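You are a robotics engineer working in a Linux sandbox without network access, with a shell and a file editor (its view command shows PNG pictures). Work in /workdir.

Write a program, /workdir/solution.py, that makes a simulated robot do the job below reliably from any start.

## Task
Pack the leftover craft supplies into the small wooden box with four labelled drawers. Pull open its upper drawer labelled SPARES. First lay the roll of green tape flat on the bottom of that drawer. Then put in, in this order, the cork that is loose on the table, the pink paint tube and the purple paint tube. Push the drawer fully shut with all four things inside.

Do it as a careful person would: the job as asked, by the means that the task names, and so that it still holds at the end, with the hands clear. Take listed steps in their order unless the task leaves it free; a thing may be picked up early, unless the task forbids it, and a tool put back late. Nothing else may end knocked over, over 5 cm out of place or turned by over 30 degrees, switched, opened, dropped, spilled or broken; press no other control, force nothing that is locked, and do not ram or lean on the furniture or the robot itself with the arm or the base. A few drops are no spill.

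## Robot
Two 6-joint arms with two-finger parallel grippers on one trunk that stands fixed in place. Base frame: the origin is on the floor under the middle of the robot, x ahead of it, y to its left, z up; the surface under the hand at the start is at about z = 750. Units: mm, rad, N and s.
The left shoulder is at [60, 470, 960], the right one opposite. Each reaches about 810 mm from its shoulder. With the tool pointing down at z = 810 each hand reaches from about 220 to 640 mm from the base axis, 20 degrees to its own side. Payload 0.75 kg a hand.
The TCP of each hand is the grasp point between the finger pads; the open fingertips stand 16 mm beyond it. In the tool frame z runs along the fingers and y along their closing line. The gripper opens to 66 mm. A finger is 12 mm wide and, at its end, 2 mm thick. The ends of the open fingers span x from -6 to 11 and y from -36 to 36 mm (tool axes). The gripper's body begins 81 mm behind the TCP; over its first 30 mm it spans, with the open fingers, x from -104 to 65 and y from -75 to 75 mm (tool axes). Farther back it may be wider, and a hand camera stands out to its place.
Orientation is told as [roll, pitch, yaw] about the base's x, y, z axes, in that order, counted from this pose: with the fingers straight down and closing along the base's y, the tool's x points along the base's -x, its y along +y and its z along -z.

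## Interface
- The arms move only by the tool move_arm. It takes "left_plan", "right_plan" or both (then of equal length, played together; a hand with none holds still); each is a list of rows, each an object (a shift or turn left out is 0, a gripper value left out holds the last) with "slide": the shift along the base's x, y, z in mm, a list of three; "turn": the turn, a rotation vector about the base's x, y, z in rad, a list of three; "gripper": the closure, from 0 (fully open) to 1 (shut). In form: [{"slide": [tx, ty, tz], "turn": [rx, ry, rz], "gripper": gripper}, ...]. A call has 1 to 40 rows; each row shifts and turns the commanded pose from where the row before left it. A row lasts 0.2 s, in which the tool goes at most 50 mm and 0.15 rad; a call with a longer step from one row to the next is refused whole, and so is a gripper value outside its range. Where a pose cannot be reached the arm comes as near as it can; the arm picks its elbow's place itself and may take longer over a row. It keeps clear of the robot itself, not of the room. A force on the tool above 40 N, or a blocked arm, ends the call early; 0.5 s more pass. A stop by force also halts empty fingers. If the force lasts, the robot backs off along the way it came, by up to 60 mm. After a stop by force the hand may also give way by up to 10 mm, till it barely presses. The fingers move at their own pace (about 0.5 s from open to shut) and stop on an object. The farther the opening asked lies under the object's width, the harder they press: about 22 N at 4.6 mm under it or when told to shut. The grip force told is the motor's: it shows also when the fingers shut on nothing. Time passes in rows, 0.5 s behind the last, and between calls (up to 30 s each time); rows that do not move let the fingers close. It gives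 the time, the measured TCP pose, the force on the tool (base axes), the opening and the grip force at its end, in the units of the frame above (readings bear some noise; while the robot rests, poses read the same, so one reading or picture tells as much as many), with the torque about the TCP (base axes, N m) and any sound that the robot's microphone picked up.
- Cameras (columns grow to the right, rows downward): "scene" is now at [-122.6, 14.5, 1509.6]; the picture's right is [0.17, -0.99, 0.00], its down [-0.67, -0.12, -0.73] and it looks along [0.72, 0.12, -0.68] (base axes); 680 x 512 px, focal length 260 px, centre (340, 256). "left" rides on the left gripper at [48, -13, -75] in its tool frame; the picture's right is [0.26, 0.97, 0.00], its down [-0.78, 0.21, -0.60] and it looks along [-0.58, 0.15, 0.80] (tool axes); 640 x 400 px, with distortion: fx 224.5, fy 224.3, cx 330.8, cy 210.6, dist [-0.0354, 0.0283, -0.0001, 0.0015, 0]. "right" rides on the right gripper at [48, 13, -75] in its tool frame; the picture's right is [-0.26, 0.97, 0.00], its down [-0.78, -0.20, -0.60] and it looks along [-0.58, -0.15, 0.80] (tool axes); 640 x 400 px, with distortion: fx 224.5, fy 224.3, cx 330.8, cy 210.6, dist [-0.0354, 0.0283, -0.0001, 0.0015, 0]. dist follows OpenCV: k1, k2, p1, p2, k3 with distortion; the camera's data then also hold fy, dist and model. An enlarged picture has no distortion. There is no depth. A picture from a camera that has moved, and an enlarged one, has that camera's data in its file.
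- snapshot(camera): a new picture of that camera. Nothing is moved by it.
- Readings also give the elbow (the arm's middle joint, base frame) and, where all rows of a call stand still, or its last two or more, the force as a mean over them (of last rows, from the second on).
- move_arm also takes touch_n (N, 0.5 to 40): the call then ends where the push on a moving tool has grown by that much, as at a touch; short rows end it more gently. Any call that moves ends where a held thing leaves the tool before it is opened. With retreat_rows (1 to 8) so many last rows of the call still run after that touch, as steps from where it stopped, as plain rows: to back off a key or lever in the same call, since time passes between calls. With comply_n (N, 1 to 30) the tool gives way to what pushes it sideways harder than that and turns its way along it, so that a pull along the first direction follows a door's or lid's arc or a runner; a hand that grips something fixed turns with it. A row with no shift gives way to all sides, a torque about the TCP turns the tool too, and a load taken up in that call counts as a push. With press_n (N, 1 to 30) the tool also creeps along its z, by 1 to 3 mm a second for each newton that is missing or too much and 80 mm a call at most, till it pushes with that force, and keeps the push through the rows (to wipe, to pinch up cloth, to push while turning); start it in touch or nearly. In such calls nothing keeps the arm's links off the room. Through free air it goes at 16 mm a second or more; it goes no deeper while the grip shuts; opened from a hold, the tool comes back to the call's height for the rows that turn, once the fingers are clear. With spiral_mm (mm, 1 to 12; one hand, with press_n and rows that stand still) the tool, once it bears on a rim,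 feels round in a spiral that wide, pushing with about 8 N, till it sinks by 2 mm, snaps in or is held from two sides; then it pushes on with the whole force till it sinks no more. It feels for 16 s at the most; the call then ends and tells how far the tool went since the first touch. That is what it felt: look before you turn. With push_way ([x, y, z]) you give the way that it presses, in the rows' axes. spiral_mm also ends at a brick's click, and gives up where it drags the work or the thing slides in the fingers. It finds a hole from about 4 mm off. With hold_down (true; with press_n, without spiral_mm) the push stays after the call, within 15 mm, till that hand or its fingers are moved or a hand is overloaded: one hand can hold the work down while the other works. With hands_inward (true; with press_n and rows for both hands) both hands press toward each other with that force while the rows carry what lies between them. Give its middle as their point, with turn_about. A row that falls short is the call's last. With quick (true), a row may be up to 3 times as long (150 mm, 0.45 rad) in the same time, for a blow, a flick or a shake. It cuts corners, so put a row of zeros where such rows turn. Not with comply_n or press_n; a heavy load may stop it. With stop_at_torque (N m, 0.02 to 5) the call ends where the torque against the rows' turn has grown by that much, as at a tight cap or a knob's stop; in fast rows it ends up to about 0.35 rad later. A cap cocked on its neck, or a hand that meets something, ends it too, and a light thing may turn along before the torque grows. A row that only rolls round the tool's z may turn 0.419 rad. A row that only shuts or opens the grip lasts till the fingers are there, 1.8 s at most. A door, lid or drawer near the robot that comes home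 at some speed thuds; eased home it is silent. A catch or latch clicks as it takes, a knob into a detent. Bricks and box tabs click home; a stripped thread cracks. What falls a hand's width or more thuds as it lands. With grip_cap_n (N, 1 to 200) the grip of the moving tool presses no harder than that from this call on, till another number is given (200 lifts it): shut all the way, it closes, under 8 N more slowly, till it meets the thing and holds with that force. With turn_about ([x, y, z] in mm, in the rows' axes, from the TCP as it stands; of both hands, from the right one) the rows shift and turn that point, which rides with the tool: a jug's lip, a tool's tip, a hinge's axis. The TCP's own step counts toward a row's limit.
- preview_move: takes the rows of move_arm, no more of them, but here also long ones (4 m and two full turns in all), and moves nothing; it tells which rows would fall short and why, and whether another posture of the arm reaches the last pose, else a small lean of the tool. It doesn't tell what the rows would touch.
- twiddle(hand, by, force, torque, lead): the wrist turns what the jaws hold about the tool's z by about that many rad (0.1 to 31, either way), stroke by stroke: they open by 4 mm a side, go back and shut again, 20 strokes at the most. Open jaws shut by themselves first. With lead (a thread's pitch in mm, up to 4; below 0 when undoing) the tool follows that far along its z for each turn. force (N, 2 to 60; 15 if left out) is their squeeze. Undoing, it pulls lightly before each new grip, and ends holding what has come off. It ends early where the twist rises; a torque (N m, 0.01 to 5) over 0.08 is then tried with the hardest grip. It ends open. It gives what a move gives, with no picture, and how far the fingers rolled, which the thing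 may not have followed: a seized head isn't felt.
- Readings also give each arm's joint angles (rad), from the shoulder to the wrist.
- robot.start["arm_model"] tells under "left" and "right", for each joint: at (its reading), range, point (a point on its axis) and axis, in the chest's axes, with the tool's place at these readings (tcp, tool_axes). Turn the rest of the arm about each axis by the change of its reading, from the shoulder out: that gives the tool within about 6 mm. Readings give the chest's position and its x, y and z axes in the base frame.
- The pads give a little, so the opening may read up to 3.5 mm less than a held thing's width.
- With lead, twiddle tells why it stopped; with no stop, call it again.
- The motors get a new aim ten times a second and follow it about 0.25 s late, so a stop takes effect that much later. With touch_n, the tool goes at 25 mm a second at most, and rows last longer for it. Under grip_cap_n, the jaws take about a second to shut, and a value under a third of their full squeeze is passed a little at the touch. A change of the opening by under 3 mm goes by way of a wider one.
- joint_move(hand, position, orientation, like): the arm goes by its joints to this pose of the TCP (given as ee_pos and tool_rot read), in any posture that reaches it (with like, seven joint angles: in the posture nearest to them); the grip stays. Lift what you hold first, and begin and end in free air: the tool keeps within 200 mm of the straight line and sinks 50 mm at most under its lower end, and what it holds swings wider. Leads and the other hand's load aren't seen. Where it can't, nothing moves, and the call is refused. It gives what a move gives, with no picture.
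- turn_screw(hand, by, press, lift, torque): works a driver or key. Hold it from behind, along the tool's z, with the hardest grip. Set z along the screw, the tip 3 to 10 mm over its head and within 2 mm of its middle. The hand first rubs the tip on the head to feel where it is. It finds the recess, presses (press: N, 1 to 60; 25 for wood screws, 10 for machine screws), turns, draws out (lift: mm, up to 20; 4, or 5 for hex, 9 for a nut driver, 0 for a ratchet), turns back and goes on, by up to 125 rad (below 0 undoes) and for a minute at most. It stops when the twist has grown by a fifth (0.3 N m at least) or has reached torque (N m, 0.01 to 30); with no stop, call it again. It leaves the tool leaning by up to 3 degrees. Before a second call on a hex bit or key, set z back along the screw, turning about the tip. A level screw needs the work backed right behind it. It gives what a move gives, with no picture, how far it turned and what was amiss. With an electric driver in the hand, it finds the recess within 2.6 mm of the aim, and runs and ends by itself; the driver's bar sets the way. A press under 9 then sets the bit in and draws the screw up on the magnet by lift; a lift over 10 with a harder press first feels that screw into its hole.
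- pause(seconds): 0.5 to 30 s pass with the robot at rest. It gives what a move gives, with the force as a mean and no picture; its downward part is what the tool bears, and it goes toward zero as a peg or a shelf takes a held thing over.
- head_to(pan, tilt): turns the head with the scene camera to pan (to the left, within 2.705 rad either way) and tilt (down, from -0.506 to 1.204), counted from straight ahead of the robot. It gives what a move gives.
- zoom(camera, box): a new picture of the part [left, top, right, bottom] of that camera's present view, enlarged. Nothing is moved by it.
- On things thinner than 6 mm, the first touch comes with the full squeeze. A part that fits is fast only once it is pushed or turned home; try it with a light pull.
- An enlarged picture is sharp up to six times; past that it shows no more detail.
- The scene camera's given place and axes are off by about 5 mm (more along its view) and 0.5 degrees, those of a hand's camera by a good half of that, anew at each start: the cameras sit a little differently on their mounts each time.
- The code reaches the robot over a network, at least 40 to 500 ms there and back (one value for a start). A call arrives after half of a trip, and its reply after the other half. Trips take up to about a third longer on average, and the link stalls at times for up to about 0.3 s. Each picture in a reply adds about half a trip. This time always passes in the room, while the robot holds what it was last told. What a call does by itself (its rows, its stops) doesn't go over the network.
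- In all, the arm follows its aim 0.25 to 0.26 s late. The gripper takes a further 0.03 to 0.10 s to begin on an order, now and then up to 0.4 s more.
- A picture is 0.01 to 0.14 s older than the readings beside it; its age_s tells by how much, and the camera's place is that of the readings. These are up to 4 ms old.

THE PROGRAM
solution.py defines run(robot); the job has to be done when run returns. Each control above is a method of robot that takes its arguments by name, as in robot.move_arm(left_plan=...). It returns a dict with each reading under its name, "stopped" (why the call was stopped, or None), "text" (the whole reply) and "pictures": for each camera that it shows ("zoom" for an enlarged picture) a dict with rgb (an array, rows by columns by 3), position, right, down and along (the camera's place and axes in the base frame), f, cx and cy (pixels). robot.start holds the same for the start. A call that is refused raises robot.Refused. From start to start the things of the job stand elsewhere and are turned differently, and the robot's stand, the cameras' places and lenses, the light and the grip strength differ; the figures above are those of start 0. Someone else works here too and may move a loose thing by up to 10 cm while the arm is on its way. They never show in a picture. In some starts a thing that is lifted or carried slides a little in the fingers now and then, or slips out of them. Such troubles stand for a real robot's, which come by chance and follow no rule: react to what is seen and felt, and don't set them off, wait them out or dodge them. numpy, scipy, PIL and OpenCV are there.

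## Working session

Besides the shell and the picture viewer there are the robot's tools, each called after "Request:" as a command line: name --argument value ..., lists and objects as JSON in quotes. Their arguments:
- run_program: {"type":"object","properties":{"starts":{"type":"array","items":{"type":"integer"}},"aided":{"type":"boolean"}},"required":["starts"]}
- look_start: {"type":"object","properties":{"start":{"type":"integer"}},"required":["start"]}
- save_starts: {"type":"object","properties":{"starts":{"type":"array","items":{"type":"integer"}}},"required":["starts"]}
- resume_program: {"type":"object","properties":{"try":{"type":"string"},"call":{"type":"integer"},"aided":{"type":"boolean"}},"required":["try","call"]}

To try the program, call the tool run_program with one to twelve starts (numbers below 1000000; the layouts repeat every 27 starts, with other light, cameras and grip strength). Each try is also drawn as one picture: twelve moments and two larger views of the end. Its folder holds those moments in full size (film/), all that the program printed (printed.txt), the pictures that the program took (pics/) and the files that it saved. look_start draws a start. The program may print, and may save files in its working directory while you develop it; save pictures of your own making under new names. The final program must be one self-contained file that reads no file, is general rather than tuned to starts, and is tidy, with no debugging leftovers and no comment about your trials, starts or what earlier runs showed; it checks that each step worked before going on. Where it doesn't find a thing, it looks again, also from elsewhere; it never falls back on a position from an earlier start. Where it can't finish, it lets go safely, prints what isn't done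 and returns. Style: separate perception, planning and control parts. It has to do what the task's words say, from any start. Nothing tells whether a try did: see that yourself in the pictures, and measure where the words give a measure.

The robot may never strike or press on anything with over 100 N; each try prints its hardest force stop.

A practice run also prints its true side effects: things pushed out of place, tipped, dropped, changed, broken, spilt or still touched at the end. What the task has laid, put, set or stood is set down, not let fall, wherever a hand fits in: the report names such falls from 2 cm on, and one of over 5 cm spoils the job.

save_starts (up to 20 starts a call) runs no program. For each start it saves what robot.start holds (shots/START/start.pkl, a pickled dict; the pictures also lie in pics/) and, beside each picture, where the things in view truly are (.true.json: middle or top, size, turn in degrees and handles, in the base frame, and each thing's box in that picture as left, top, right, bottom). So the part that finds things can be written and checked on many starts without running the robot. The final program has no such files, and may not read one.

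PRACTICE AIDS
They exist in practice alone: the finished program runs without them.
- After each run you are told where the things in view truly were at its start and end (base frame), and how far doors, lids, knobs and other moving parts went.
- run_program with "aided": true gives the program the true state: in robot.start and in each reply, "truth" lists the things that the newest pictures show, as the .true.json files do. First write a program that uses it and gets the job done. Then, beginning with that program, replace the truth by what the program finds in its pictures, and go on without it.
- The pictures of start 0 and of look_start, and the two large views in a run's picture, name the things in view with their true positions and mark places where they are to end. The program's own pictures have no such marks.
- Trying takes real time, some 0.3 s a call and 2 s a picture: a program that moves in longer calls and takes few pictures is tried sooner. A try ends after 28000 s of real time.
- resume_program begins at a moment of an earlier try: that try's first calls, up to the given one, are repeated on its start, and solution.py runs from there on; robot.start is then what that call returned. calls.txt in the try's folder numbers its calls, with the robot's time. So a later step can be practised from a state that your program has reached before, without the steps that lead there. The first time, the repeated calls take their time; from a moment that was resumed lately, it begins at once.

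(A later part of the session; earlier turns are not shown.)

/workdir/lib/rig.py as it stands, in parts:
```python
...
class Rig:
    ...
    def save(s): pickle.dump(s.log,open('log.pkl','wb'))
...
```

```bash
cd /workdir; cat src/k_task.py
```

```text
# =================================================================================================
# Control: knowing where things are
# =================================================================================================

class Setback(Exception):
    """A step went wrong in a way that calls for a fresh look."""


class Failure(Exception):
    """The job cannot go on."""


def check(stopped):
    if stopped:
        raise Setback(stopped)


class Workbench:
    """Keeps track of the chest and the supplies, and moves the hands about between them.

    Loose things are told in the world frame, packed ones as they lie with the drawer shut.
    """

    LABEL, FRONT = "SPARES", np.array([-30.0, 0, 90])
    SURE = {"tape": 0.55, "cork": 0.48, "pink tube": 0.48, "purple tube": 0.48}
    # Poses of the left hand (x, y, z; heading, lean and roll in degrees), mirrored for the right.
    CHEST_VIEWS = ((-215, 110, 150, 0, 0, -20), (-155, 60, 100, -30, 20, -10),
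                   (-85, 0, 185, -45, 30, -40), (-105, 0, 125, 0, 50, 0),
                   (-65, 0, 120, 0, 55, 0), (-60, 0, 130, -45, 30, -25))
    TABLE_VIEWS = ((-230, 60, 130, 0, 10, -10), (-200, 280, 170, 0, 0, 0),
                   (-260, 250, 200, 0, 0, 180), (-90, 230, 220, 0, 10, -30))

    def __init__(self, robot):
        self.link = Link(robot)
        self.eyes = Eyes(self.link)
        self.calibration = self.eyes.calibration
        self.arms = {hand: Arm(hand, self.link, self.calibration) for hand in HANDS}
        self.drawer, self.shut_reading, self.doubts = None, 0.0, 0
        self.loose, self.packed, self.covered = {}, {}, np.zeros((0, 3))

    def planner(self, hand, without=None, drawer=None):
        loose = [thing for name, thing in self.loose.items() if name != without]
        room = Room(self.calibration.base(), drawer or self.drawer, loose,
                    list(self.packed.values()), self.covered)
        return Planner(hand, self.calibration, room)

    def travel(self, arm, target, held=None):
        load = np.vstack([finger_points(arm.opening)] + ([held.points] if held else []))
        arm.haven = None
        check(arm.follow(self.planner(arm.hand).route(arm.tool, target, load, 25 if held else 38)))
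        arm.haven = target

    def visit(self, arm, x, y, z, heading, lean, roll):
        side = np.sign(arm.kinematics.shoulder[1])
        target = pose((x, y * side + self.drawer.cell[0] / 2, z),
                      tool_rotation(*deg([heading * side, lean, roll * side])))
        self.travel(arm, self.planner(arm.hand).within_reach(target))

    def parking_pose(self, arm):
        side = np.sign(arm.kinematics.shoulder[1])
        return self.calibration.base() @ pose((310, 520 * side, TABLE_LEVEL + 330), TOOL_DOWN)

    def park(self):
        """Takes the hands out of the scene camera's way, and out of each other's."""
        for arm in self.arms.values():
            target = self.parking_pose(arm)
            if norm(arm.tool[:3, 3] - target[:3, 3]) > 60:
                self.travel(arm, target)

    # ---- the chest ----

    def find_chest(self):
        for arm in self.arms.values():
            check(arm.go(self.parking_pose(arm), 40))
        for pan, side in ((0.05, 50), (0.45, 400), (-0.35, -300)):
            self.eyes.face(pan, 0.8)
            view = self.eyes.zoom(np.array([500, side, TABLE_LEVEL + 40]), 420)
            chest = search_chest(view, TABLE_LEVEL, np.arange(400, 700, 40), side, 250)
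            if chest is not None and self.anchor_to(chest):
                return True
        raise Setback("the chest was not found")

    def anchor_to(self, chest):
        """Sets the world frame on a roughly known chest and reads which drawer is the one."""
        view = self.eyes.zoom(apply(chest, self.FRONT), 200)
        view = view.placed(inv(chest) @ view.frame)
        view = view.placed(shifted(view.frame, -match_front(view, np.eye(4), 30, 30)[0]))
        fit = fit_camera(view, chest_outline(), pose(Z * CHEST_HEIGHT / 2),
                         np.array([10, 10, 10, deg(0.5), deg(0.5), deg(4)]), (8, 5, 3, 2))
        if fit is None or fit.share < 0.6:
            return False
        view = view.placed(fit.frame)
        cell = max(CELLS[CELLS[:, 1] > CHEST_HEIGHT / 2],
                   key=lambda cell: label_likeness(view, cell, self.LABEL))
        self.drawer, self.shut_reading = Drawer(cell, 0.0), drawer_travel(view, cell) or 0.0
        self.calibration.chest_guess, self.eyes.scene = chest, self.eyes.scene.placed(fit.frame)
        return True

    def track_chest(self):
        """Lets the world frame follow the chest. Returns how far that has shifted."""
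        view = self.eyes.zoom(self.FRONT, 200)
        motion = chest_motion(view, self.drawer.cell, np.eye(4))
        if motion is None:
            view = self.eyes.zoom(self.FRONT, 330)
            guess = search_chest(view, 0, np.arange(-120, 121, 40), 0, 130)
            motion = None if guess is None else chest_motion(view, self.drawer.cell, guess)
        if motion is None:
            raise Setback("the chest is not in view")
        self.calibration.follow_chest(motion)
        self.eyes.scene = self.eyes.scene.placed(inv(motion) @ view.frame)
        return norm(motion[:3, 3])

    def inspect_chest(self):
        """Measures how far the drawer is out, too, with the hands out of the way."""
        self.park()
        shift = self.track_chest()
        travel = drawer_travel(self.eyes.zoom(self.FRONT, 200), self.drawer.cell)
        if travel is None:
            raise Setback("the drawer's label is not in view")
        self.drawer = self.drawer._replace(out=travel - self.shut_reading)
        return shift

    def calibrate(self, arm):
        """Looks at the shut chest from several poses, to learn how the arm's readings err."""
        self.park()
        self.track_chest()
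        good = 0
        for viewpoint in self.CHEST_VIEWS:
            self.visit(arm, *viewpoint)
            view, joints = self.eyes.from_hand(arm)
            if good < 2:
                view = view.placed(shifted(view.frame, -match_front(view, np.eye(4), 40, 30)[0]))
            spread = np.repeat((12, deg(3)) if good < 2 else (5, deg(1.5)), 3)
            fit = fit_camera(view, chest_outline(), view.frame, spread, (10, 6, 3, 2)[good > 1:])
            if fit and fit.share > 0.65:
                self.calibration.add(arm.hand, joints, fit)
                good += 1
        if good < 4:
            raise Setback(f"the {arm.hand} hand does not see the chest well")
        return True

    def chest_in_place(self, arm):
        """Whether a hand in front of the chest sees it where it is thought to be."""
        view, _ = self.eyes.from_hand(arm)
        view.hide_boxes([self.drawer.box()])
        fit = fit_camera(view, chest_outline(self.drawer.cell), pose(Z * CHEST_HEIGHT / 2),
                         np.repeat((5, deg(1)), 3), (8, 4, 2))
        middle = Z * CHEST_HEIGHT / 2
        return (fit is not None and fit.share > 0.5
                and norm(apply(view.frame @ inv(fit.frame), middle) - middle) < 6)

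    # ---- the supplies ----

    def hide_chest(self, view):
        view.hide_boxes([CHEST_BOX, self.drawer.box()] + self.drawer.knobs())

    def search_table(self, views):
        """Adds the supplies that the views show on the table to the loose ones."""
        base = inv(self.calibration.base())

        def on_table(point):
            return apply(base, point)[0] > 150 and point[0] < 130 and abs(point[1]) < 600

        for view in views:
            self.hide_chest(view)
        for name in sorted(set(SUPPLIES) - set(self.packed), reverse=True):
            if name not in self.loose:
                best = best_of(search_level(view, name, 0, on_table) for view in views)
                if not best or best.quality < self.SURE[name]:
                    continue
                self.loose[name] = best.thing
            for view in views:
                view.hide([self.loose[name].points])

    def survey(self):
        """Looks the table over with the scene camera."""
        base = self.calibration.base()
        views = [self.eyes.zoom(apply(base, (410, side, TABLE_LEVEL)), 310) for side in (260, -210)]
        self.loose = {}
        self.search_table(views)
        self.covered = np.vstack([clutter(view) for view in views])

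    def search_with_hands(self, name):
        for arm in self.arms.values():
            check(arm.set_opening(FULL_OPENING))
            for viewpoint in self.TABLE_VIEWS:
                if name not in self.loose:
                    self.visit(arm, *viewpoint)
                    self.search_table([self.eyes.from_hand(arm)[0]])
            self.park()

    def look_at(self, arm, thing):
        """Where a loose thing is, seen from nearby; after repeated doubts a poor match will do."""
        view, _ = self.eyes.from_hand(arm)
        if not self.drawer.bears(thing.middle):
            self.hide_chest(view)
        found = fit_thing([view], thing, pose(thing.middle),
                          (10, 10, 0, 0, 0, 0 if thing.body.round else 0.2))
        wanted = (0.85 if thing.body.round else 0.65) * self.SURE[thing.body.name]
        if found.quality < wanted * (0.75 if self.doubts > 1 else 1) or found.in_view < 0.4:
            self.doubts += 1
            raise Setback(f"the {thing.body.name} is no longer where it was")
        return found.thing

    def look_in_hand(self, arm, held):
        view, joints = self.eyes.from_hand(arm)
        tool = self.calibration.tool(arm.hand, joints)
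        return seen_in_hand(view.placed(inv(tool) @ view.frame), held)

    def look_in_drawer(self, arm, name, expected=None):
        """Notes a thing as packed if it lies well in the drawer, as loose if it lies amiss."""
        planner, above = self.planner(arm.hand), self.drawer.mouth.mean(axis=0) + Z * 45
        heading = planner.heading_to(above)
        rot = tool_rotation(heading, deg(40), heading - np.sign(heading) * deg(150))
        check(arm.set_opening(FULL_OPENING))
        self.travel(arm, planner.within_reach(pose(above, rot)))
        views = [self.eyes.from_hand(arm)[0]]
        self.park()
        views.append(self.eyes.zoom(above - Z * 70, 130))
        for view in views:
            view.hide_around(self.drawer.mouth)
        found = search_drawer(views, name, self.drawer)
        if found is None or found.quality < (0.52 if name == "cork" else 0.3):
            return
        thing, sure = found.thing, found.quality > self.SURE[name]
        if name == "tape":
            amiss, lying = abs(thing.frame[2, 2]) < 0.93, thing.laid_on(self.drawer.floor)
        else:
            amiss = name != "cork" and sticks_out(views[0], thing, self.drawer)
            plausible = sure and thing.points[:, 2].max() < self.drawer.rim
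            lying = thing if plausible else expected or thing.laid_on(self.drawer.floor + 19)
        if amiss:
            self.loose[name] = thing if thing.body.round else thing.unrolled()
        else:
            self.packed[name] = lying.moved(inv(self.drawer.frame))


# =================================================================================================
# Control: the job
# =================================================================================================

class Packer(Workbench):
    """Does the job in rounds, each of which begins with a look at how things stand."""

    ROUNDS = 36
    OPEN, AJAR, SHUT = DRAWER_TRAVEL - 4, 15.0, 0.8

    def __init__(self, robot):
        super().__init__(robot)
        self.holding, self.released, self.under_drawer, self.jams = None, {}, None, 0

    @property
    def is_open(self):
        return self.drawer.out > self.OPEN

    def slide_drawer(self, out):
        """Takes the drawer by its knob and moves it till it is out so far."""
        grips = {hand: self.planner(hand).knob_grip() for hand in HANDS}
        hand = min(grips, key=lambda hand: grips[hand][1])
        arm, grip = self.arms[hand], grips[hand][0]
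        self.travel(arm, grip @ pose(-Z * 45))
        check(arm.set_opening(38))
        if not self.chest_in_place(arm):
            raise Setback("the chest is no longer where it was")
        check(arm.settle(grip @ pose(-Z * 14)))
        check(arm.go(grip, 5))
        check(arm.set_opening(0))
        if not arm.grips(2 * KNOB_RADIUS):
            raise Setback("the fingers missed the knob")
        grip, start = arm.tool, self.drawer.out
        for stage in drawer_stages(start, out):
            last = stage == out
            stopped = arm.go(shifted(grip, X * (start - stage)), 0.6 if last else 6, free=not last)
            self.drawer = self.drawer._replace(out=start + grip[0, 3] - arm.tool[0, 3])
            arm.haven = arm.tool @ pose(-Z * 45)
            check(stopped)
            if out < start and not last and not self.chest_in_place(arm):
                break
        check(arm.set_opening(38))
        check(arm.go(arm.haven, 12))

    def take(self, arm, plan):
        """Picks a loose thing up."""
        thing, reach, body = plan.thing, plan.reach, plan.thing.body
        self.travel(arm, thing.frame @ reach @ pose(-Z * Planner.APPROACH))
        check(arm.set_opening(FULL_OPENING))
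        thing = self.look_at(arm, thing)
        check(arm.set_opening(body.loose if self.drawer.bears(thing.middle) else body.gape))
        check(arm.settle(thing.frame @ reach @ pose(-Z * 32)))
        target = self.look_at(arm, thing).frame @ reach
        check(arm.go(target @ pose(-Z * 14), 8))
        check(arm.lower(target))
        check(arm.relax())
        check(arm.set_opening(0))
        if not arm.grips(body.width):
            raise Setback(f"the fingers missed the {body.name}")
        missed_by = apply(inv(arm.tool), target[:3, 3]) * (1, 0, 1)
        self.holding, self.doubts = (arm, Thing(body, shifted(plan.grasp, missed_by))), 0
        del self.loose[body.name]
        check(arm.go(shifted(target @ pose(-Z * 20), Z * 15), 8, free=False))

    def carry_to(self, target):
        """Carries the held thing to a tool pose. Returns whether it has slid in the fingers."""
        arm, before = self.holding
        self.travel(arm, target, before)
        if not arm.grips(before.body.width):
            raise Setback(f"the {before.body.name} has left the fingers")
        held = self.look_in_hand(arm, before)
        self.holding = arm, held
        return held is not before

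    def let_go(self, opening):
        arm, held = self.holding
        self.holding = None
        check(arm.set_opening(opening))
        return held.moved(arm.tool)

    def set_down(self):
        """Sets the held thing on a free place of the table."""
        arm, held = self.holding
        spot = self.planner(arm.hand, drawer=self.drawer._replace(out=DRAWER_TRAVEL)).spot(held)
        self.carry_to(shifted(over_table(spot, held), Z * 45))
        held = self.holding[1]
        target = over_table(spot, held)
        check(arm.go(shifted(target, Z * 20), 10))
        arm.lower(target)
        check(arm.relax())
        self.loose[held.body.name], self.under_drawer = self.let_go(held.body.gape), None
        check(arm.go(target @ pose(-Z * Planner.APPROACH), 12))

    def stow(self, hint):
        """Sets the held thing down in the drawer and looks how it has come to lie."""
        for _ in range(4):
            arm, held = self.holding
            place = self.planner(arm.hand).place(held, hint)
            if place.cost > Planner.HOPELESS + 10:
                raise Setback(f"the {held.body.name} does not fit in as it is held")
            slid = self.carry_to(shifted(place.tool, place.way * Planner.ENTRY))
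            if not slid and self.track_chest() < 2:
                break
        else:
            raise Setback(f"the {held.body.name} does not stay put in the fingers")
        for rise in (66, 40, 14):
            check(arm.go(shifted(place.tool, place.way * rise), 7))
        check(arm.lower(place.tool))
        name, thing = held.body.name, self.let_go(held.body.loose)
        self.released[name] = thing.laid_on(thing.middle[2] - place.fall - held.body.height)
        check(arm.go(shifted(place.tool, place.way * 20), 4, free=False))
        check(arm.go(arm.haven, 10))
        self.look_in_drawer(arm, name, self.released[name])

    def find(self, name):
        """Looks for a thing on the table, in the drawer, and on the table again from the hands."""
        self.survey()
        if name not in self.loose and self.is_open:
            for arm in self.arms.values():
                if name not in self.loose and name not in self.packed:
                    self.look_in_drawer(arm, name, self.released.get(name))
        if name not in self.loose and name not in self.packed:
            self.search_with_hands(name)

    def pack(self, name):
        """Takes the next step toward having a thing in the drawer."""
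        self.find(name)
        if name in self.packed:
            return
        thing, plan = self.loose.get(name), None
        if thing:
            self.released.pop(name, None)
            planners = [self.planner(hand, name) for hand in HANDS]
            plan = self.is_open and plan_move(planners, thing) or plan_aside(planners, thing)
        inside = thing or self.released.get(name)
        if plan:
            self.take(self.arms[plan.hand], plan)
            if plan.aside is None:
                self.stow(plan.hint)
            else:
                self.set_down()
        elif inside and name != "tape" and self.drawer.bears(inside.middle):
            self.packed[name] = inside.moved(inv(self.drawer.frame))
        elif self.is_open:
            self.under_drawer = name
            self.slide_drawer(self.AJAR)
        else:
            raise Failure(f"the {name} was not found within reach")

    def shut_drawer(self):
        self.slide_drawer(-2)
        if self.inspect_chest() > 4 and self.drawer.out > self.SHUT:
            self.jams += 1
            self.packed = {name: thing for name, thing in self.packed.items() if thing.body.round}
            raise (Setback if self.jams < 2 else Failure)("something blocks the drawer")

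    def advance(self):
        """Does what is due. Returns True when the job is done."""
        if self.holding:
            self.set_down()
        self.inspect_chest()
        due = [name for name in SUPPLIES if name not in self.packed]
        if due and not self.is_open and self.under_drawer != due[0]:
            self.slide_drawer(DRAWER_TRAVEL - 0.5)
        elif due:
            self.pack(due[0])
        elif self.drawer.out > self.SHUT:
            self.shut_drawer()
        return not due and self.drawer.out <= self.SHUT

    def retreat(self):
        """Brings the hands back into free air; only a thing that is well held comes along."""
        if self.holding and not self.holding[0].grips(self.holding[1].body.width):
            self.holding = None
        for arm in self.arms.values():
            if arm.haven is not None and norm(arm.tool[:3, 3] - arm.haven[:3, 3]) > 15:
                arm.relax()
                if not self.holding:
                    arm.set_opening(arm.opening + 8)
                arm.go(arm.haven, 8, free=False)

    def persist(self, step, rounds):
        """Repeats a step until it reports that its aim is met."""
        for _ in range(rounds):
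            try:
                if step():
                    return
            except (Setback, self.link.robot.Refused) as setback:
                print("Looking again:", setback)
                with contextlib.suppress(self.link.robot.Refused):
                    self.retreat()
        raise Failure("there were too many setbacks")

    def work(self):
        self.persist(self.find_chest, 2)
        for arm in self.arms.values():
            self.persist(lambda: self.calibrate(arm), 3)
        self.persist(self.advance, self.ROUNDS)

    def give_up(self):
        """Puts down what is held and takes the hands away."""
        def clear():
            if self.holding:
                self.set_down()
            self.park()
            return True

        if self.drawer:
            with contextlib.suppress(Failure):
                self.persist(clear, 3)

    def undone(self):
        steps = [f"the {name} is not in the drawer" for name in SUPPLIES if name not in self.packed]
        if self.drawer and self.drawer.out > self.SHUT:
            steps.append("the drawer is not shut")
        return steps


def run(robot):
    packer = Packer(robot)
    try:
        packer.work()
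    except Failure as problem:
        packer.give_up()
        print(f"Stopped, as {problem}. Not done:", "; ".join(packer.undone()))
    else:
        print("Done: all four things are in the drawer, and it is shut.")
```

```bash
cd /workdir; ls runs/022_start203/pics | grep png | tr '\n' ' '; echo; ls runs/022_start210/pics | grep png | tr '\n' ' '; ls runs/022_start203 runs/022_start203/film; cat runs/022_start202/printed.txt
```

```text
000_left.png 000_right.png 000_scene.png 005_scene.png 006_zoom.png 007_zoom.png 008_zoom.png 011_left.png 013_left.png 015_left.png 018_left.png 020_left.png 023_left.png 025_zoom.png 028_right.png 030_right.png 032_right.png 035_right.png 037_right.png 039_right.png 042_zoom.png 043_zoom.png 047_left.png 060_zoom.png 061_zoom.png 062_zoom.png 063_zoom.png 067_left.png 071_left.png 080_left.png 081_zoom.png 093_left.png 096_zoom.png 097_zoom.png 098_zoom.png 099_zoom.png 100_zoom.png 104_left.png 108_left.png 116_left.png 117_zoom.png 129_left.png 132_zoom.png 133_zoom.png 134_zoom.png 135_zoom.png 136_zoom.png 140_right.png 144_right.png 152_right.png 153_zoom.png 166_right.png 168_zoom.png 169_zoom.png 171_zoom.png 172_zoom.png 173_zoom.png 177_right.png 182_right.png 190_right.png 191_zoom.png 203_right.png 205_zoom.png 206_zoom.png 208_zoom.png 211_left.png 218_left.png 220_left.png 222_left.png 225_left.png 230_zoom.png 231_zoom.png 232_zoom.png 233_zoom.png 237_left.png 244_left.png 249_zoom.png 250_zoom.png 
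000_left.png 000_right.png 000_scene.png 005_scene.png 006_zoom.png 007_zoom.png 008_zoom.png 011_left.png 013_left.png 015_left.png 018_left.png 020_left.png 023_left.png 025_zoom.png 028_right.png 030_right.png 033_right.png 035_right.png 038_right.png 040_right.png 043_zoom.png 044_zoom.png 048_left.png 061_zoom.png 062_zoom.png 063_zoom.png 064_zoom.png 068_left.png 074_left.png 083_left.png 084_zoom.png 096_left.png 098_zoom.png 099_zoom.png 100_zoom.png 101_zoom.png 102_zoom.png 107_left.png 111_left.png 120_left.png 121_zoom.png 133_left.png 135_zoom.png 136_zoom.png 137_zoom.png 138_zoom.png 139_zoom.png 143_right.png 147_right.png 155_right.png 163_zoom.png 164_zoom.png 165_zoom.png 166_zoom.png 170_left.png 174_left.png 182_left.png 183_zoom.png 195_left.png 197_zoom.png 198_zoom.png 199_zoom.png 200_zoom.png 201_zoom.png 205_right.png 208_right.png 215_right.png 223_zoom.png 224_zoom.png 225_zoom.png 226_zoom.png 230_left.png 234_left.png 241_left.png 242_zoom.png 253_left.png 255_zoom.png 256_zoom.png 258_zoom.png 261_left.png 268_left.png 270_left.png 272_left.png 274_left.png 280_zoom.png 281_zoom.png runs/022_start203:
calls.txt
film
film.png
pics
printed.txt
solution.py

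runs/022_start203/film:
00_0s.png
01_13s.png
02_36s.png
03_64s.png
04_91s.png
05_113s.png
06_142s.png
07_168s.png
08_207s.png
09_263s.png
10_317s.png
11_370s.png
Looking again: the hand is held back
Done: all four things are in the drawer, and it is shut.
```

```bash
cd /workdir; python3 -c "
from PIL import Image
fs=['runs/022_start203/pics/203_right.png','runs/022_start203/pics/205_zoom.png','runs/022_start210/pics/253_left.png','runs/022_start210/pics/255_zoom.png']
ims=[Image.open(f).convert('RGB') for f in fs]
print([i.size for i in ims])
W=Image.new('RGB',(1600,1100))
for k,i in enumerate(ims):
    s=min(800/i.width,550/i.height); i=i.resize((int(i.width*s),int(i.height*s)),Image.LANCZOS); W.paste(i,((k%2)*800,(k//2)*550))
W.save('view/a.png')"; cat runs/022_start210/printed.txt runs/022_start203/printed.txt
```

```text
[(640, 400), (680, 512), (640, 400), (680, 512)]
Done: all four things are in the drawer, and it is shut.
Done: all four things are in the drawer, and it is shut.
```

View /workdir/view/a.png

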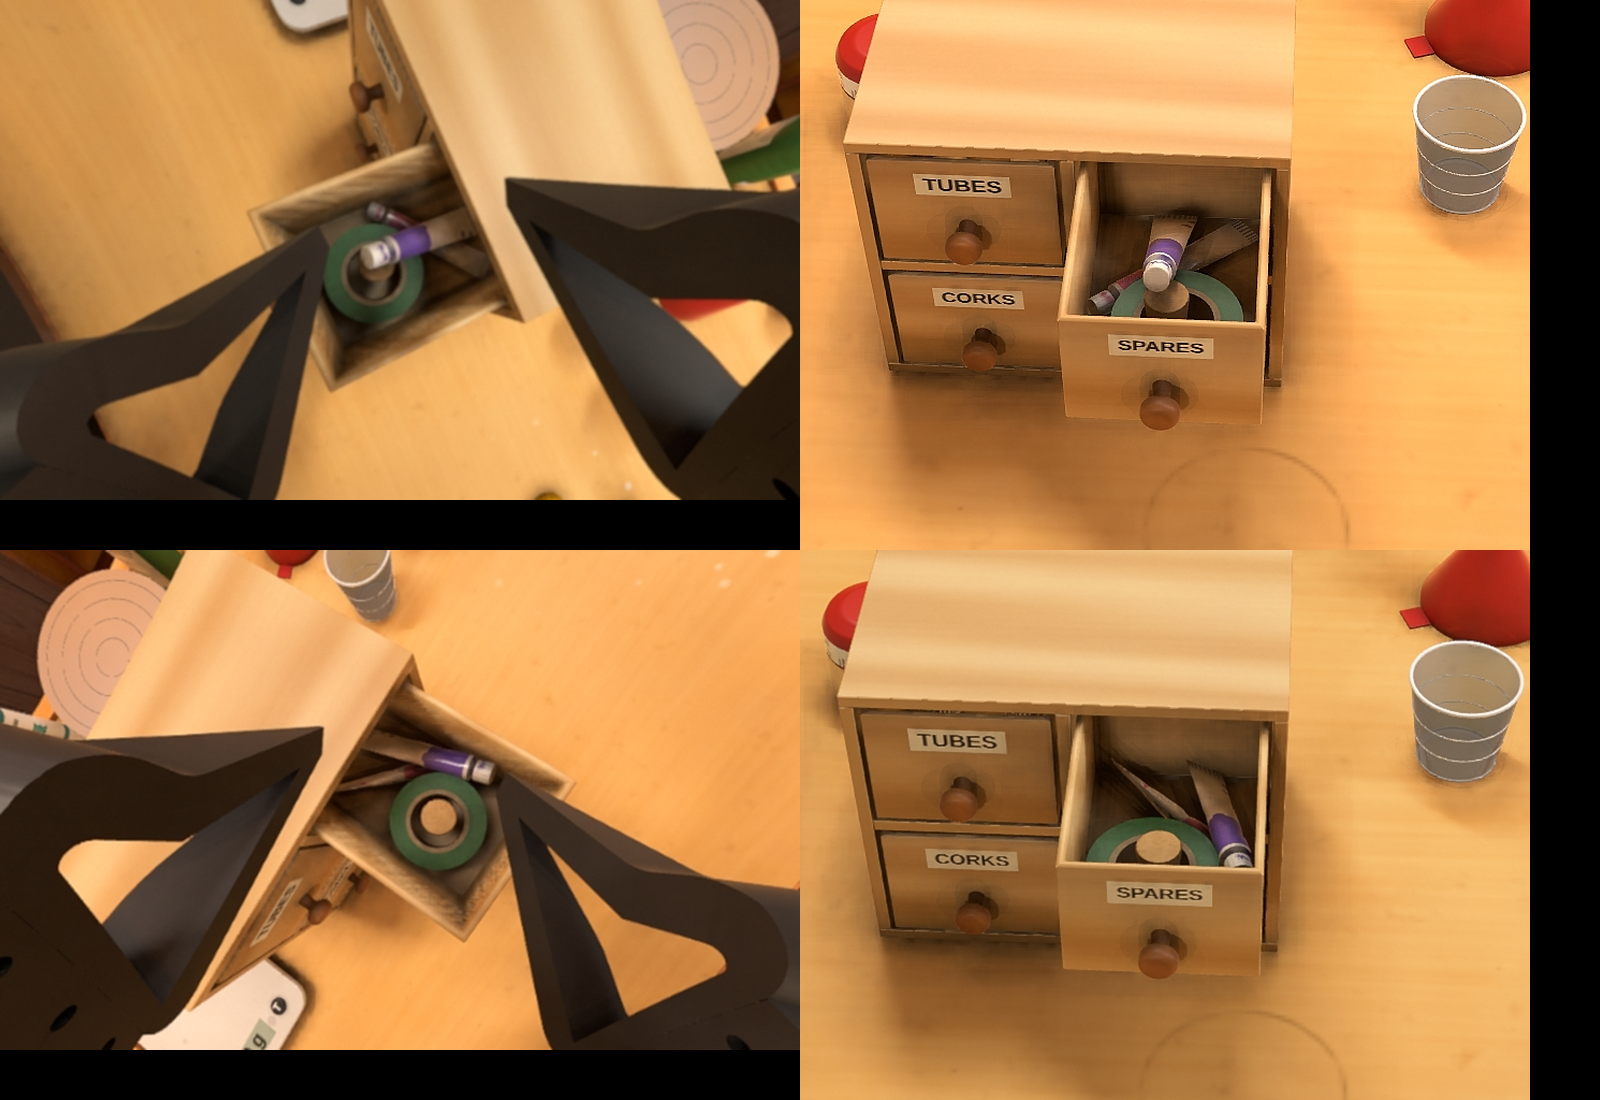

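```bash
cd /workdir; ls runs/022_start202/pics | grep png | tr '\n' ' '; echo; cat src/h_control.py
```

```text
000_left.png 000_right.png 000_scene.png 005_scene.png 006_zoom.png 007_zoom.png 008_zoom.png 011_left.png 013_left.png 015_left.png 018_left.png 020_left.png 023_left.png 025_zoom.png 028_right.png 030_right.png 032_right.png 035_right.png 037_right.png 040_right.png 042_zoom.png 044_zoom.png 048_left.png 062_zoom.png 063_zoom.png 064_zoom.png 065_zoom.png 069_left.png 074_left.png 083_left.png 084_zoom.png 096_left.png 098_zoom.png 099_zoom.png 100_zoom.png 101_zoom.png 102_zoom.png 106_left.png 109_left.png 117_left.png 118_zoom.png 133_left.png 135_zoom.png 136_zoom.png 137_zoom.png 138_zoom.png 139_zoom.png 143_right.png 148_right.png 156_right.png 157_zoom.png 170_right.png 172_zoom.png 173_zoom.png 175_zoom.png 176_zoom.png 177_zoom.png 181_right.png 186_right.png 194_right.png 195_zoom.png 205_right.png 212_zoom.png 213_zoom.png 215_zoom.png 216_zoom.png 220_left.png 225_left.png 233_left.png 234_zoom.png 244_left.png 247_zoom.png 248_zoom.png 249_zoom.png 252_right.png 259_right.png 262_right.png 264_right.png 266_right.png 268_right.png 273_zoom.png 274_zoom.png 

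# =================================================================================================
# Control: arms and cameras
# =================================================================================================

class Link:
    """Calls the robot and keeps its newest readings."""

    def __init__(self, robot):
        self.robot, self.readings = robot, dict(robot.start)

    def call(self, control, **arguments):
        reply = getattr(self.robot, control)(**arguments)
        self.readings.update(reply)
        return reply

    def read_tool(self, hand):
        rot = Rotation.from_euler("xyz", self.readings[hand + "_tool_rot"]).as_matrix()
        return pose(self.readings[hand + "_ee_pos"], rot @ TOOL_DOWN)


class Arm:
    """Leads a soft arm along a path, commanding ahead by what friction and sag hold it back.

    Its haven is a pose in free air that it can go straight back to.
    """

    REVERSAL = np.array([2, 1.5, 4, 6, 6, 6]) / 1000
    LEARNING = 0.4

    def __init__(self, hand, link, calibration):
        self.hand, self.link, self.calibration = hand, link, calibration
        self.kinematics = calibration.kinematics[hand]
        self.bias, self.sense = np.zeros(6), np.zeros(6)
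        self.commanded = pose(link.read_tool(hand)[:3, 3], TOOL_DOWN)
        self.haven = None

    @property
    def joints(self):
        return self.kinematics.inverse(self.link.read_tool(self.hand))

    @property
    def tool(self):
        return self.calibration.tool(self.hand, self.joints)

    @property
    def opening(self):
        return self.link.readings[self.hand + "_gripper_width"]

    def _lag(self, joints):
        shoulder, elbow = self.kinematics.gravity_load(joints)
        sag = np.array([0, 10.4 - 4.7 * shoulder, 3.8 * elbow - 13.7, 0, 0, 0])
        friction = np.array([2.4, 12.2 + 1.35 * shoulder, 6.5, 2, 4, 2])
        return self.bias + (sag + friction * self.sense) / 1000

    def _rows(self, path):
        rows, before = [], self.joints
        for joints in path:
            self.sense = np.clip(self.sense + (joints - before) / self.REVERSAL, -1, 1)
            for aim in interpolate(self.commanded,
                                   self.kinematics.forward(joints + self._lag(joints)), 48, 0.14):
                rows.append({"slide": list(aim[:3, 3] - self.commanded[:3, 3]),
                             "turn": list(rotvec(aim[:3, :3] @ self.commanded[:3, :3].T))})
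                self.commanded = aim
            before = joints
        return rows

    def _send(self, rows):
        for first in range(0, len(rows), 40):
            plan = {self.hand + "_plan": rows[first:first + 40]}
            reply = self.link.call("move_arm", **plan)
            if reply["stopped"] or "out of reach" in reply["text"]:
                self.sense[:] = 0
                self.commanded = self.kinematics.forward(self.joints + self._lag(self.joints))
                return reply["stopped"]
        return None

    def follow(self, poses, free=True):
        """Goes through world poses, one a row. Returns why it was stopped, or None."""
        path = self.calibration.joints(self.hand, np.asarray(poses))
        stopped = self._send(self._rows(path))
        if stopped or not free:
            return stopped
        self.bias += self.LEARNING * np.clip(path[-1] - self.joints, -0.03, 0.03) * abs(self.sense)
        return "the hand fell short" if norm(self.tool[:3, 3] - poses[-1][:3, 3]) > 45 else None

    def go(self, target, step=35, free=True):
        return self.follow(interpolate(self.tool, target, step, step * 0.0035), free)

    def settle(self, target, tolerance=1.8):
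        """Goes to a pose in free air, and corrects what it misses by."""
        for _ in range(3):
            stopped = self.go(target, 10)
            if stopped or norm(self.tool[:3, 3] - target[:3, 3]) < tolerance:
                return stopped
        return None

    def lower(self, target):
        """Goes slowly to a pose at which it may touch something."""
        for _ in range(2):
            stopped = self.go(target, 4, free=False)
            if stopped or self.tool[2, 3] - target[2, 3] < 2.5:
                return stopped
        return "the hand is held back" if self.tool[2, 3] - target[2, 3] > 9 else None

    def relax(self):
        """Stays where it is, but leans neither on its joints' friction nor on what it touches."""
        self.sense[:] = 0
        return self._send(self._rows([self.joints]))

    def set_opening(self, opening):
        return self._send([{"gripper": float(np.clip(1 - opening / FULL_OPENING, 0, 1))}])

    def grips(self, width):
        return 0.5 * width < self.opening < 1.5 * width + 3


class Eyes:
    """Takes pictures and places them in the world."""

    def __init__(self, link):
        self.link, self.scene = link, None
        start = link.readings
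        self.told_mounts, mounts = {}, {}
        for hand in HANDS:
            view = View(start["pictures"][hand])
            told = self.told_mounts[hand] = inv(link.read_tool(hand)) @ view.frame
            found = find_mount(view.placed(told), start[hand + "_gripper_width"])
            mounts[hand] = told if found is None else found
        self.calibration = Calibration(
            {hand: Kinematics(start["arm_model"][hand], np.array(start["chest position"]))
             for hand in HANDS}, mounts)

    def face(self, pan, tilt):
        self.link.call("head_to", pan=pan, tilt=tilt)
        self.scene = View(self.link.call("snapshot", camera="scene")["pictures"]["scene"])

    def zoom(self, point, half_width):
        """An enlarged scene picture that spans so many mm to each side of a point."""
        size = self.scene.size
        half = size / size[0] * np.clip(half_width * self.scene.scale_at(point), 57, size[0] / 2)
        middle = np.clip(self.scene.project(point), half, size - half)
        box = [int(edge) for edge in np.concatenate([middle - half, middle + half])]
        reply = self.link.call("zoom", camera="scene", box=box)
        return View(reply["pictures"]["zoom"]).placed(self.scene.frame)

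    def from_hand(self, arm):
        """A hand picture with the fingers masked, and the joint readings that go with it."""
        view = View(self.link.call("snapshot", camera=arm.hand)["pictures"][arm.hand])
        joints = arm.kinematics.inverse(view.frame @ inv(self.told_mounts[arm.hand]))
        view = view.placed(self.calibration.camera(arm.hand, joints))
        tool = self.calibration.tool(arm.hand, joints)
        view.hide(apply(tool, finger_edges(arm.opening)[:, :4]).reshape(2, -1, 3), 3)
        return view, joints
```

View /workdir/runs/022_start202/film.png

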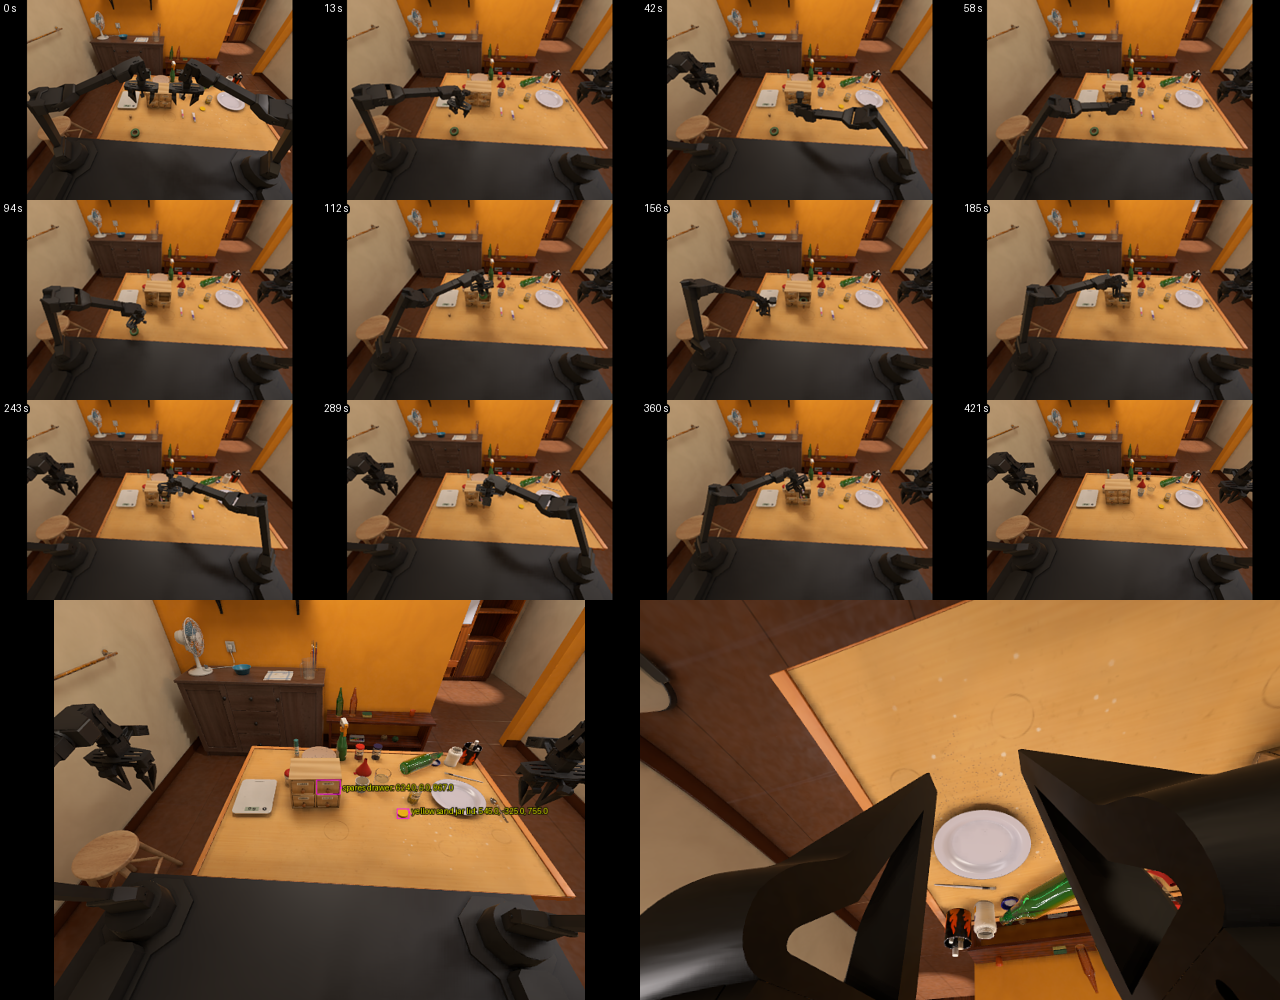

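```bash
cd /workdir; cat > lib/mont.py <<'EOF'
import sys,glob
from PIL import Image, ImageDraw
run=sys.argv[1]; nums=sys.argv[2].split(',')
cols=int(sys.argv[3]) if len(sys.argv)>3 else 3
w=1800//cols; h=int(w*0.72)
W=Image.new('RGB',(w*cols,h*((len(nums)+cols-1)//cols)))
for k,n in enumerate(nums):
    f=glob.glob(f'runs/{run}/pics/{int(n):03d}_*.png')[0]
    i=Image.open(f).convert('RGB'); s=min(w/i.width,h/i.height)
    i=i.resize((int(i.width*s),int(i.height*s)),Image.LANCZOS)
    ImageDraw.Draw(i).text((4,4),f.split('/')[-1],fill=(255,255,255))
    W.paste(i,((k%cols)*w,(k//cols)*h))
W.save('view/a.png')
EOF
python3 lib/mont.py 022_start202 173,181,186,194,195,205,212,213,215,220,233,244; sed -n 160,200p runs/022_start202/calls.txt
```

```text
160 280.9 s move_arm
161 281.8 s move_arm
162 283.2 s move_arm
163 289.1 s move_arm
164 289.1 s snapshot
165 290.5 s zoom
166 292.1 s move_arm
167 293.5 s move_arm
168 295.2 s move_arm
169 297.2 s move_arm
170 299.2 s move_arm
171 300.0 s move_arm
172 302.6 s move_arm
173 306.6 s move_arm
174 306.7 s snapshot
175 309.1 s move_arm
176 310.7 s move_arm
177 311.5 s move_arm
178 313.3 s move_arm
179 314.9 s move_arm
180 322.6 s move_arm
181 322.6 s zoom
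182 322.9 s zoom
183 323.1 s zoom
184 323.2 s zoom
185 341.7 s move_arm
186 342.5 s move_arm
187 342.6 s snapshot
188 343.8 s move_arm
189 345.0 s move_arm
190 345.8 s move_arm
191 346.6 s move_arm
192 346.7 s snapshot
193 348.1 s move_arm
194 349.8 s move_arm
195 350.6 s move_arm
196 351.5 s move_arm
197 353.1 s move_arm
198 359.8 s move_arm
199 359.9 s snapshot
200 361.2 s zoom
```

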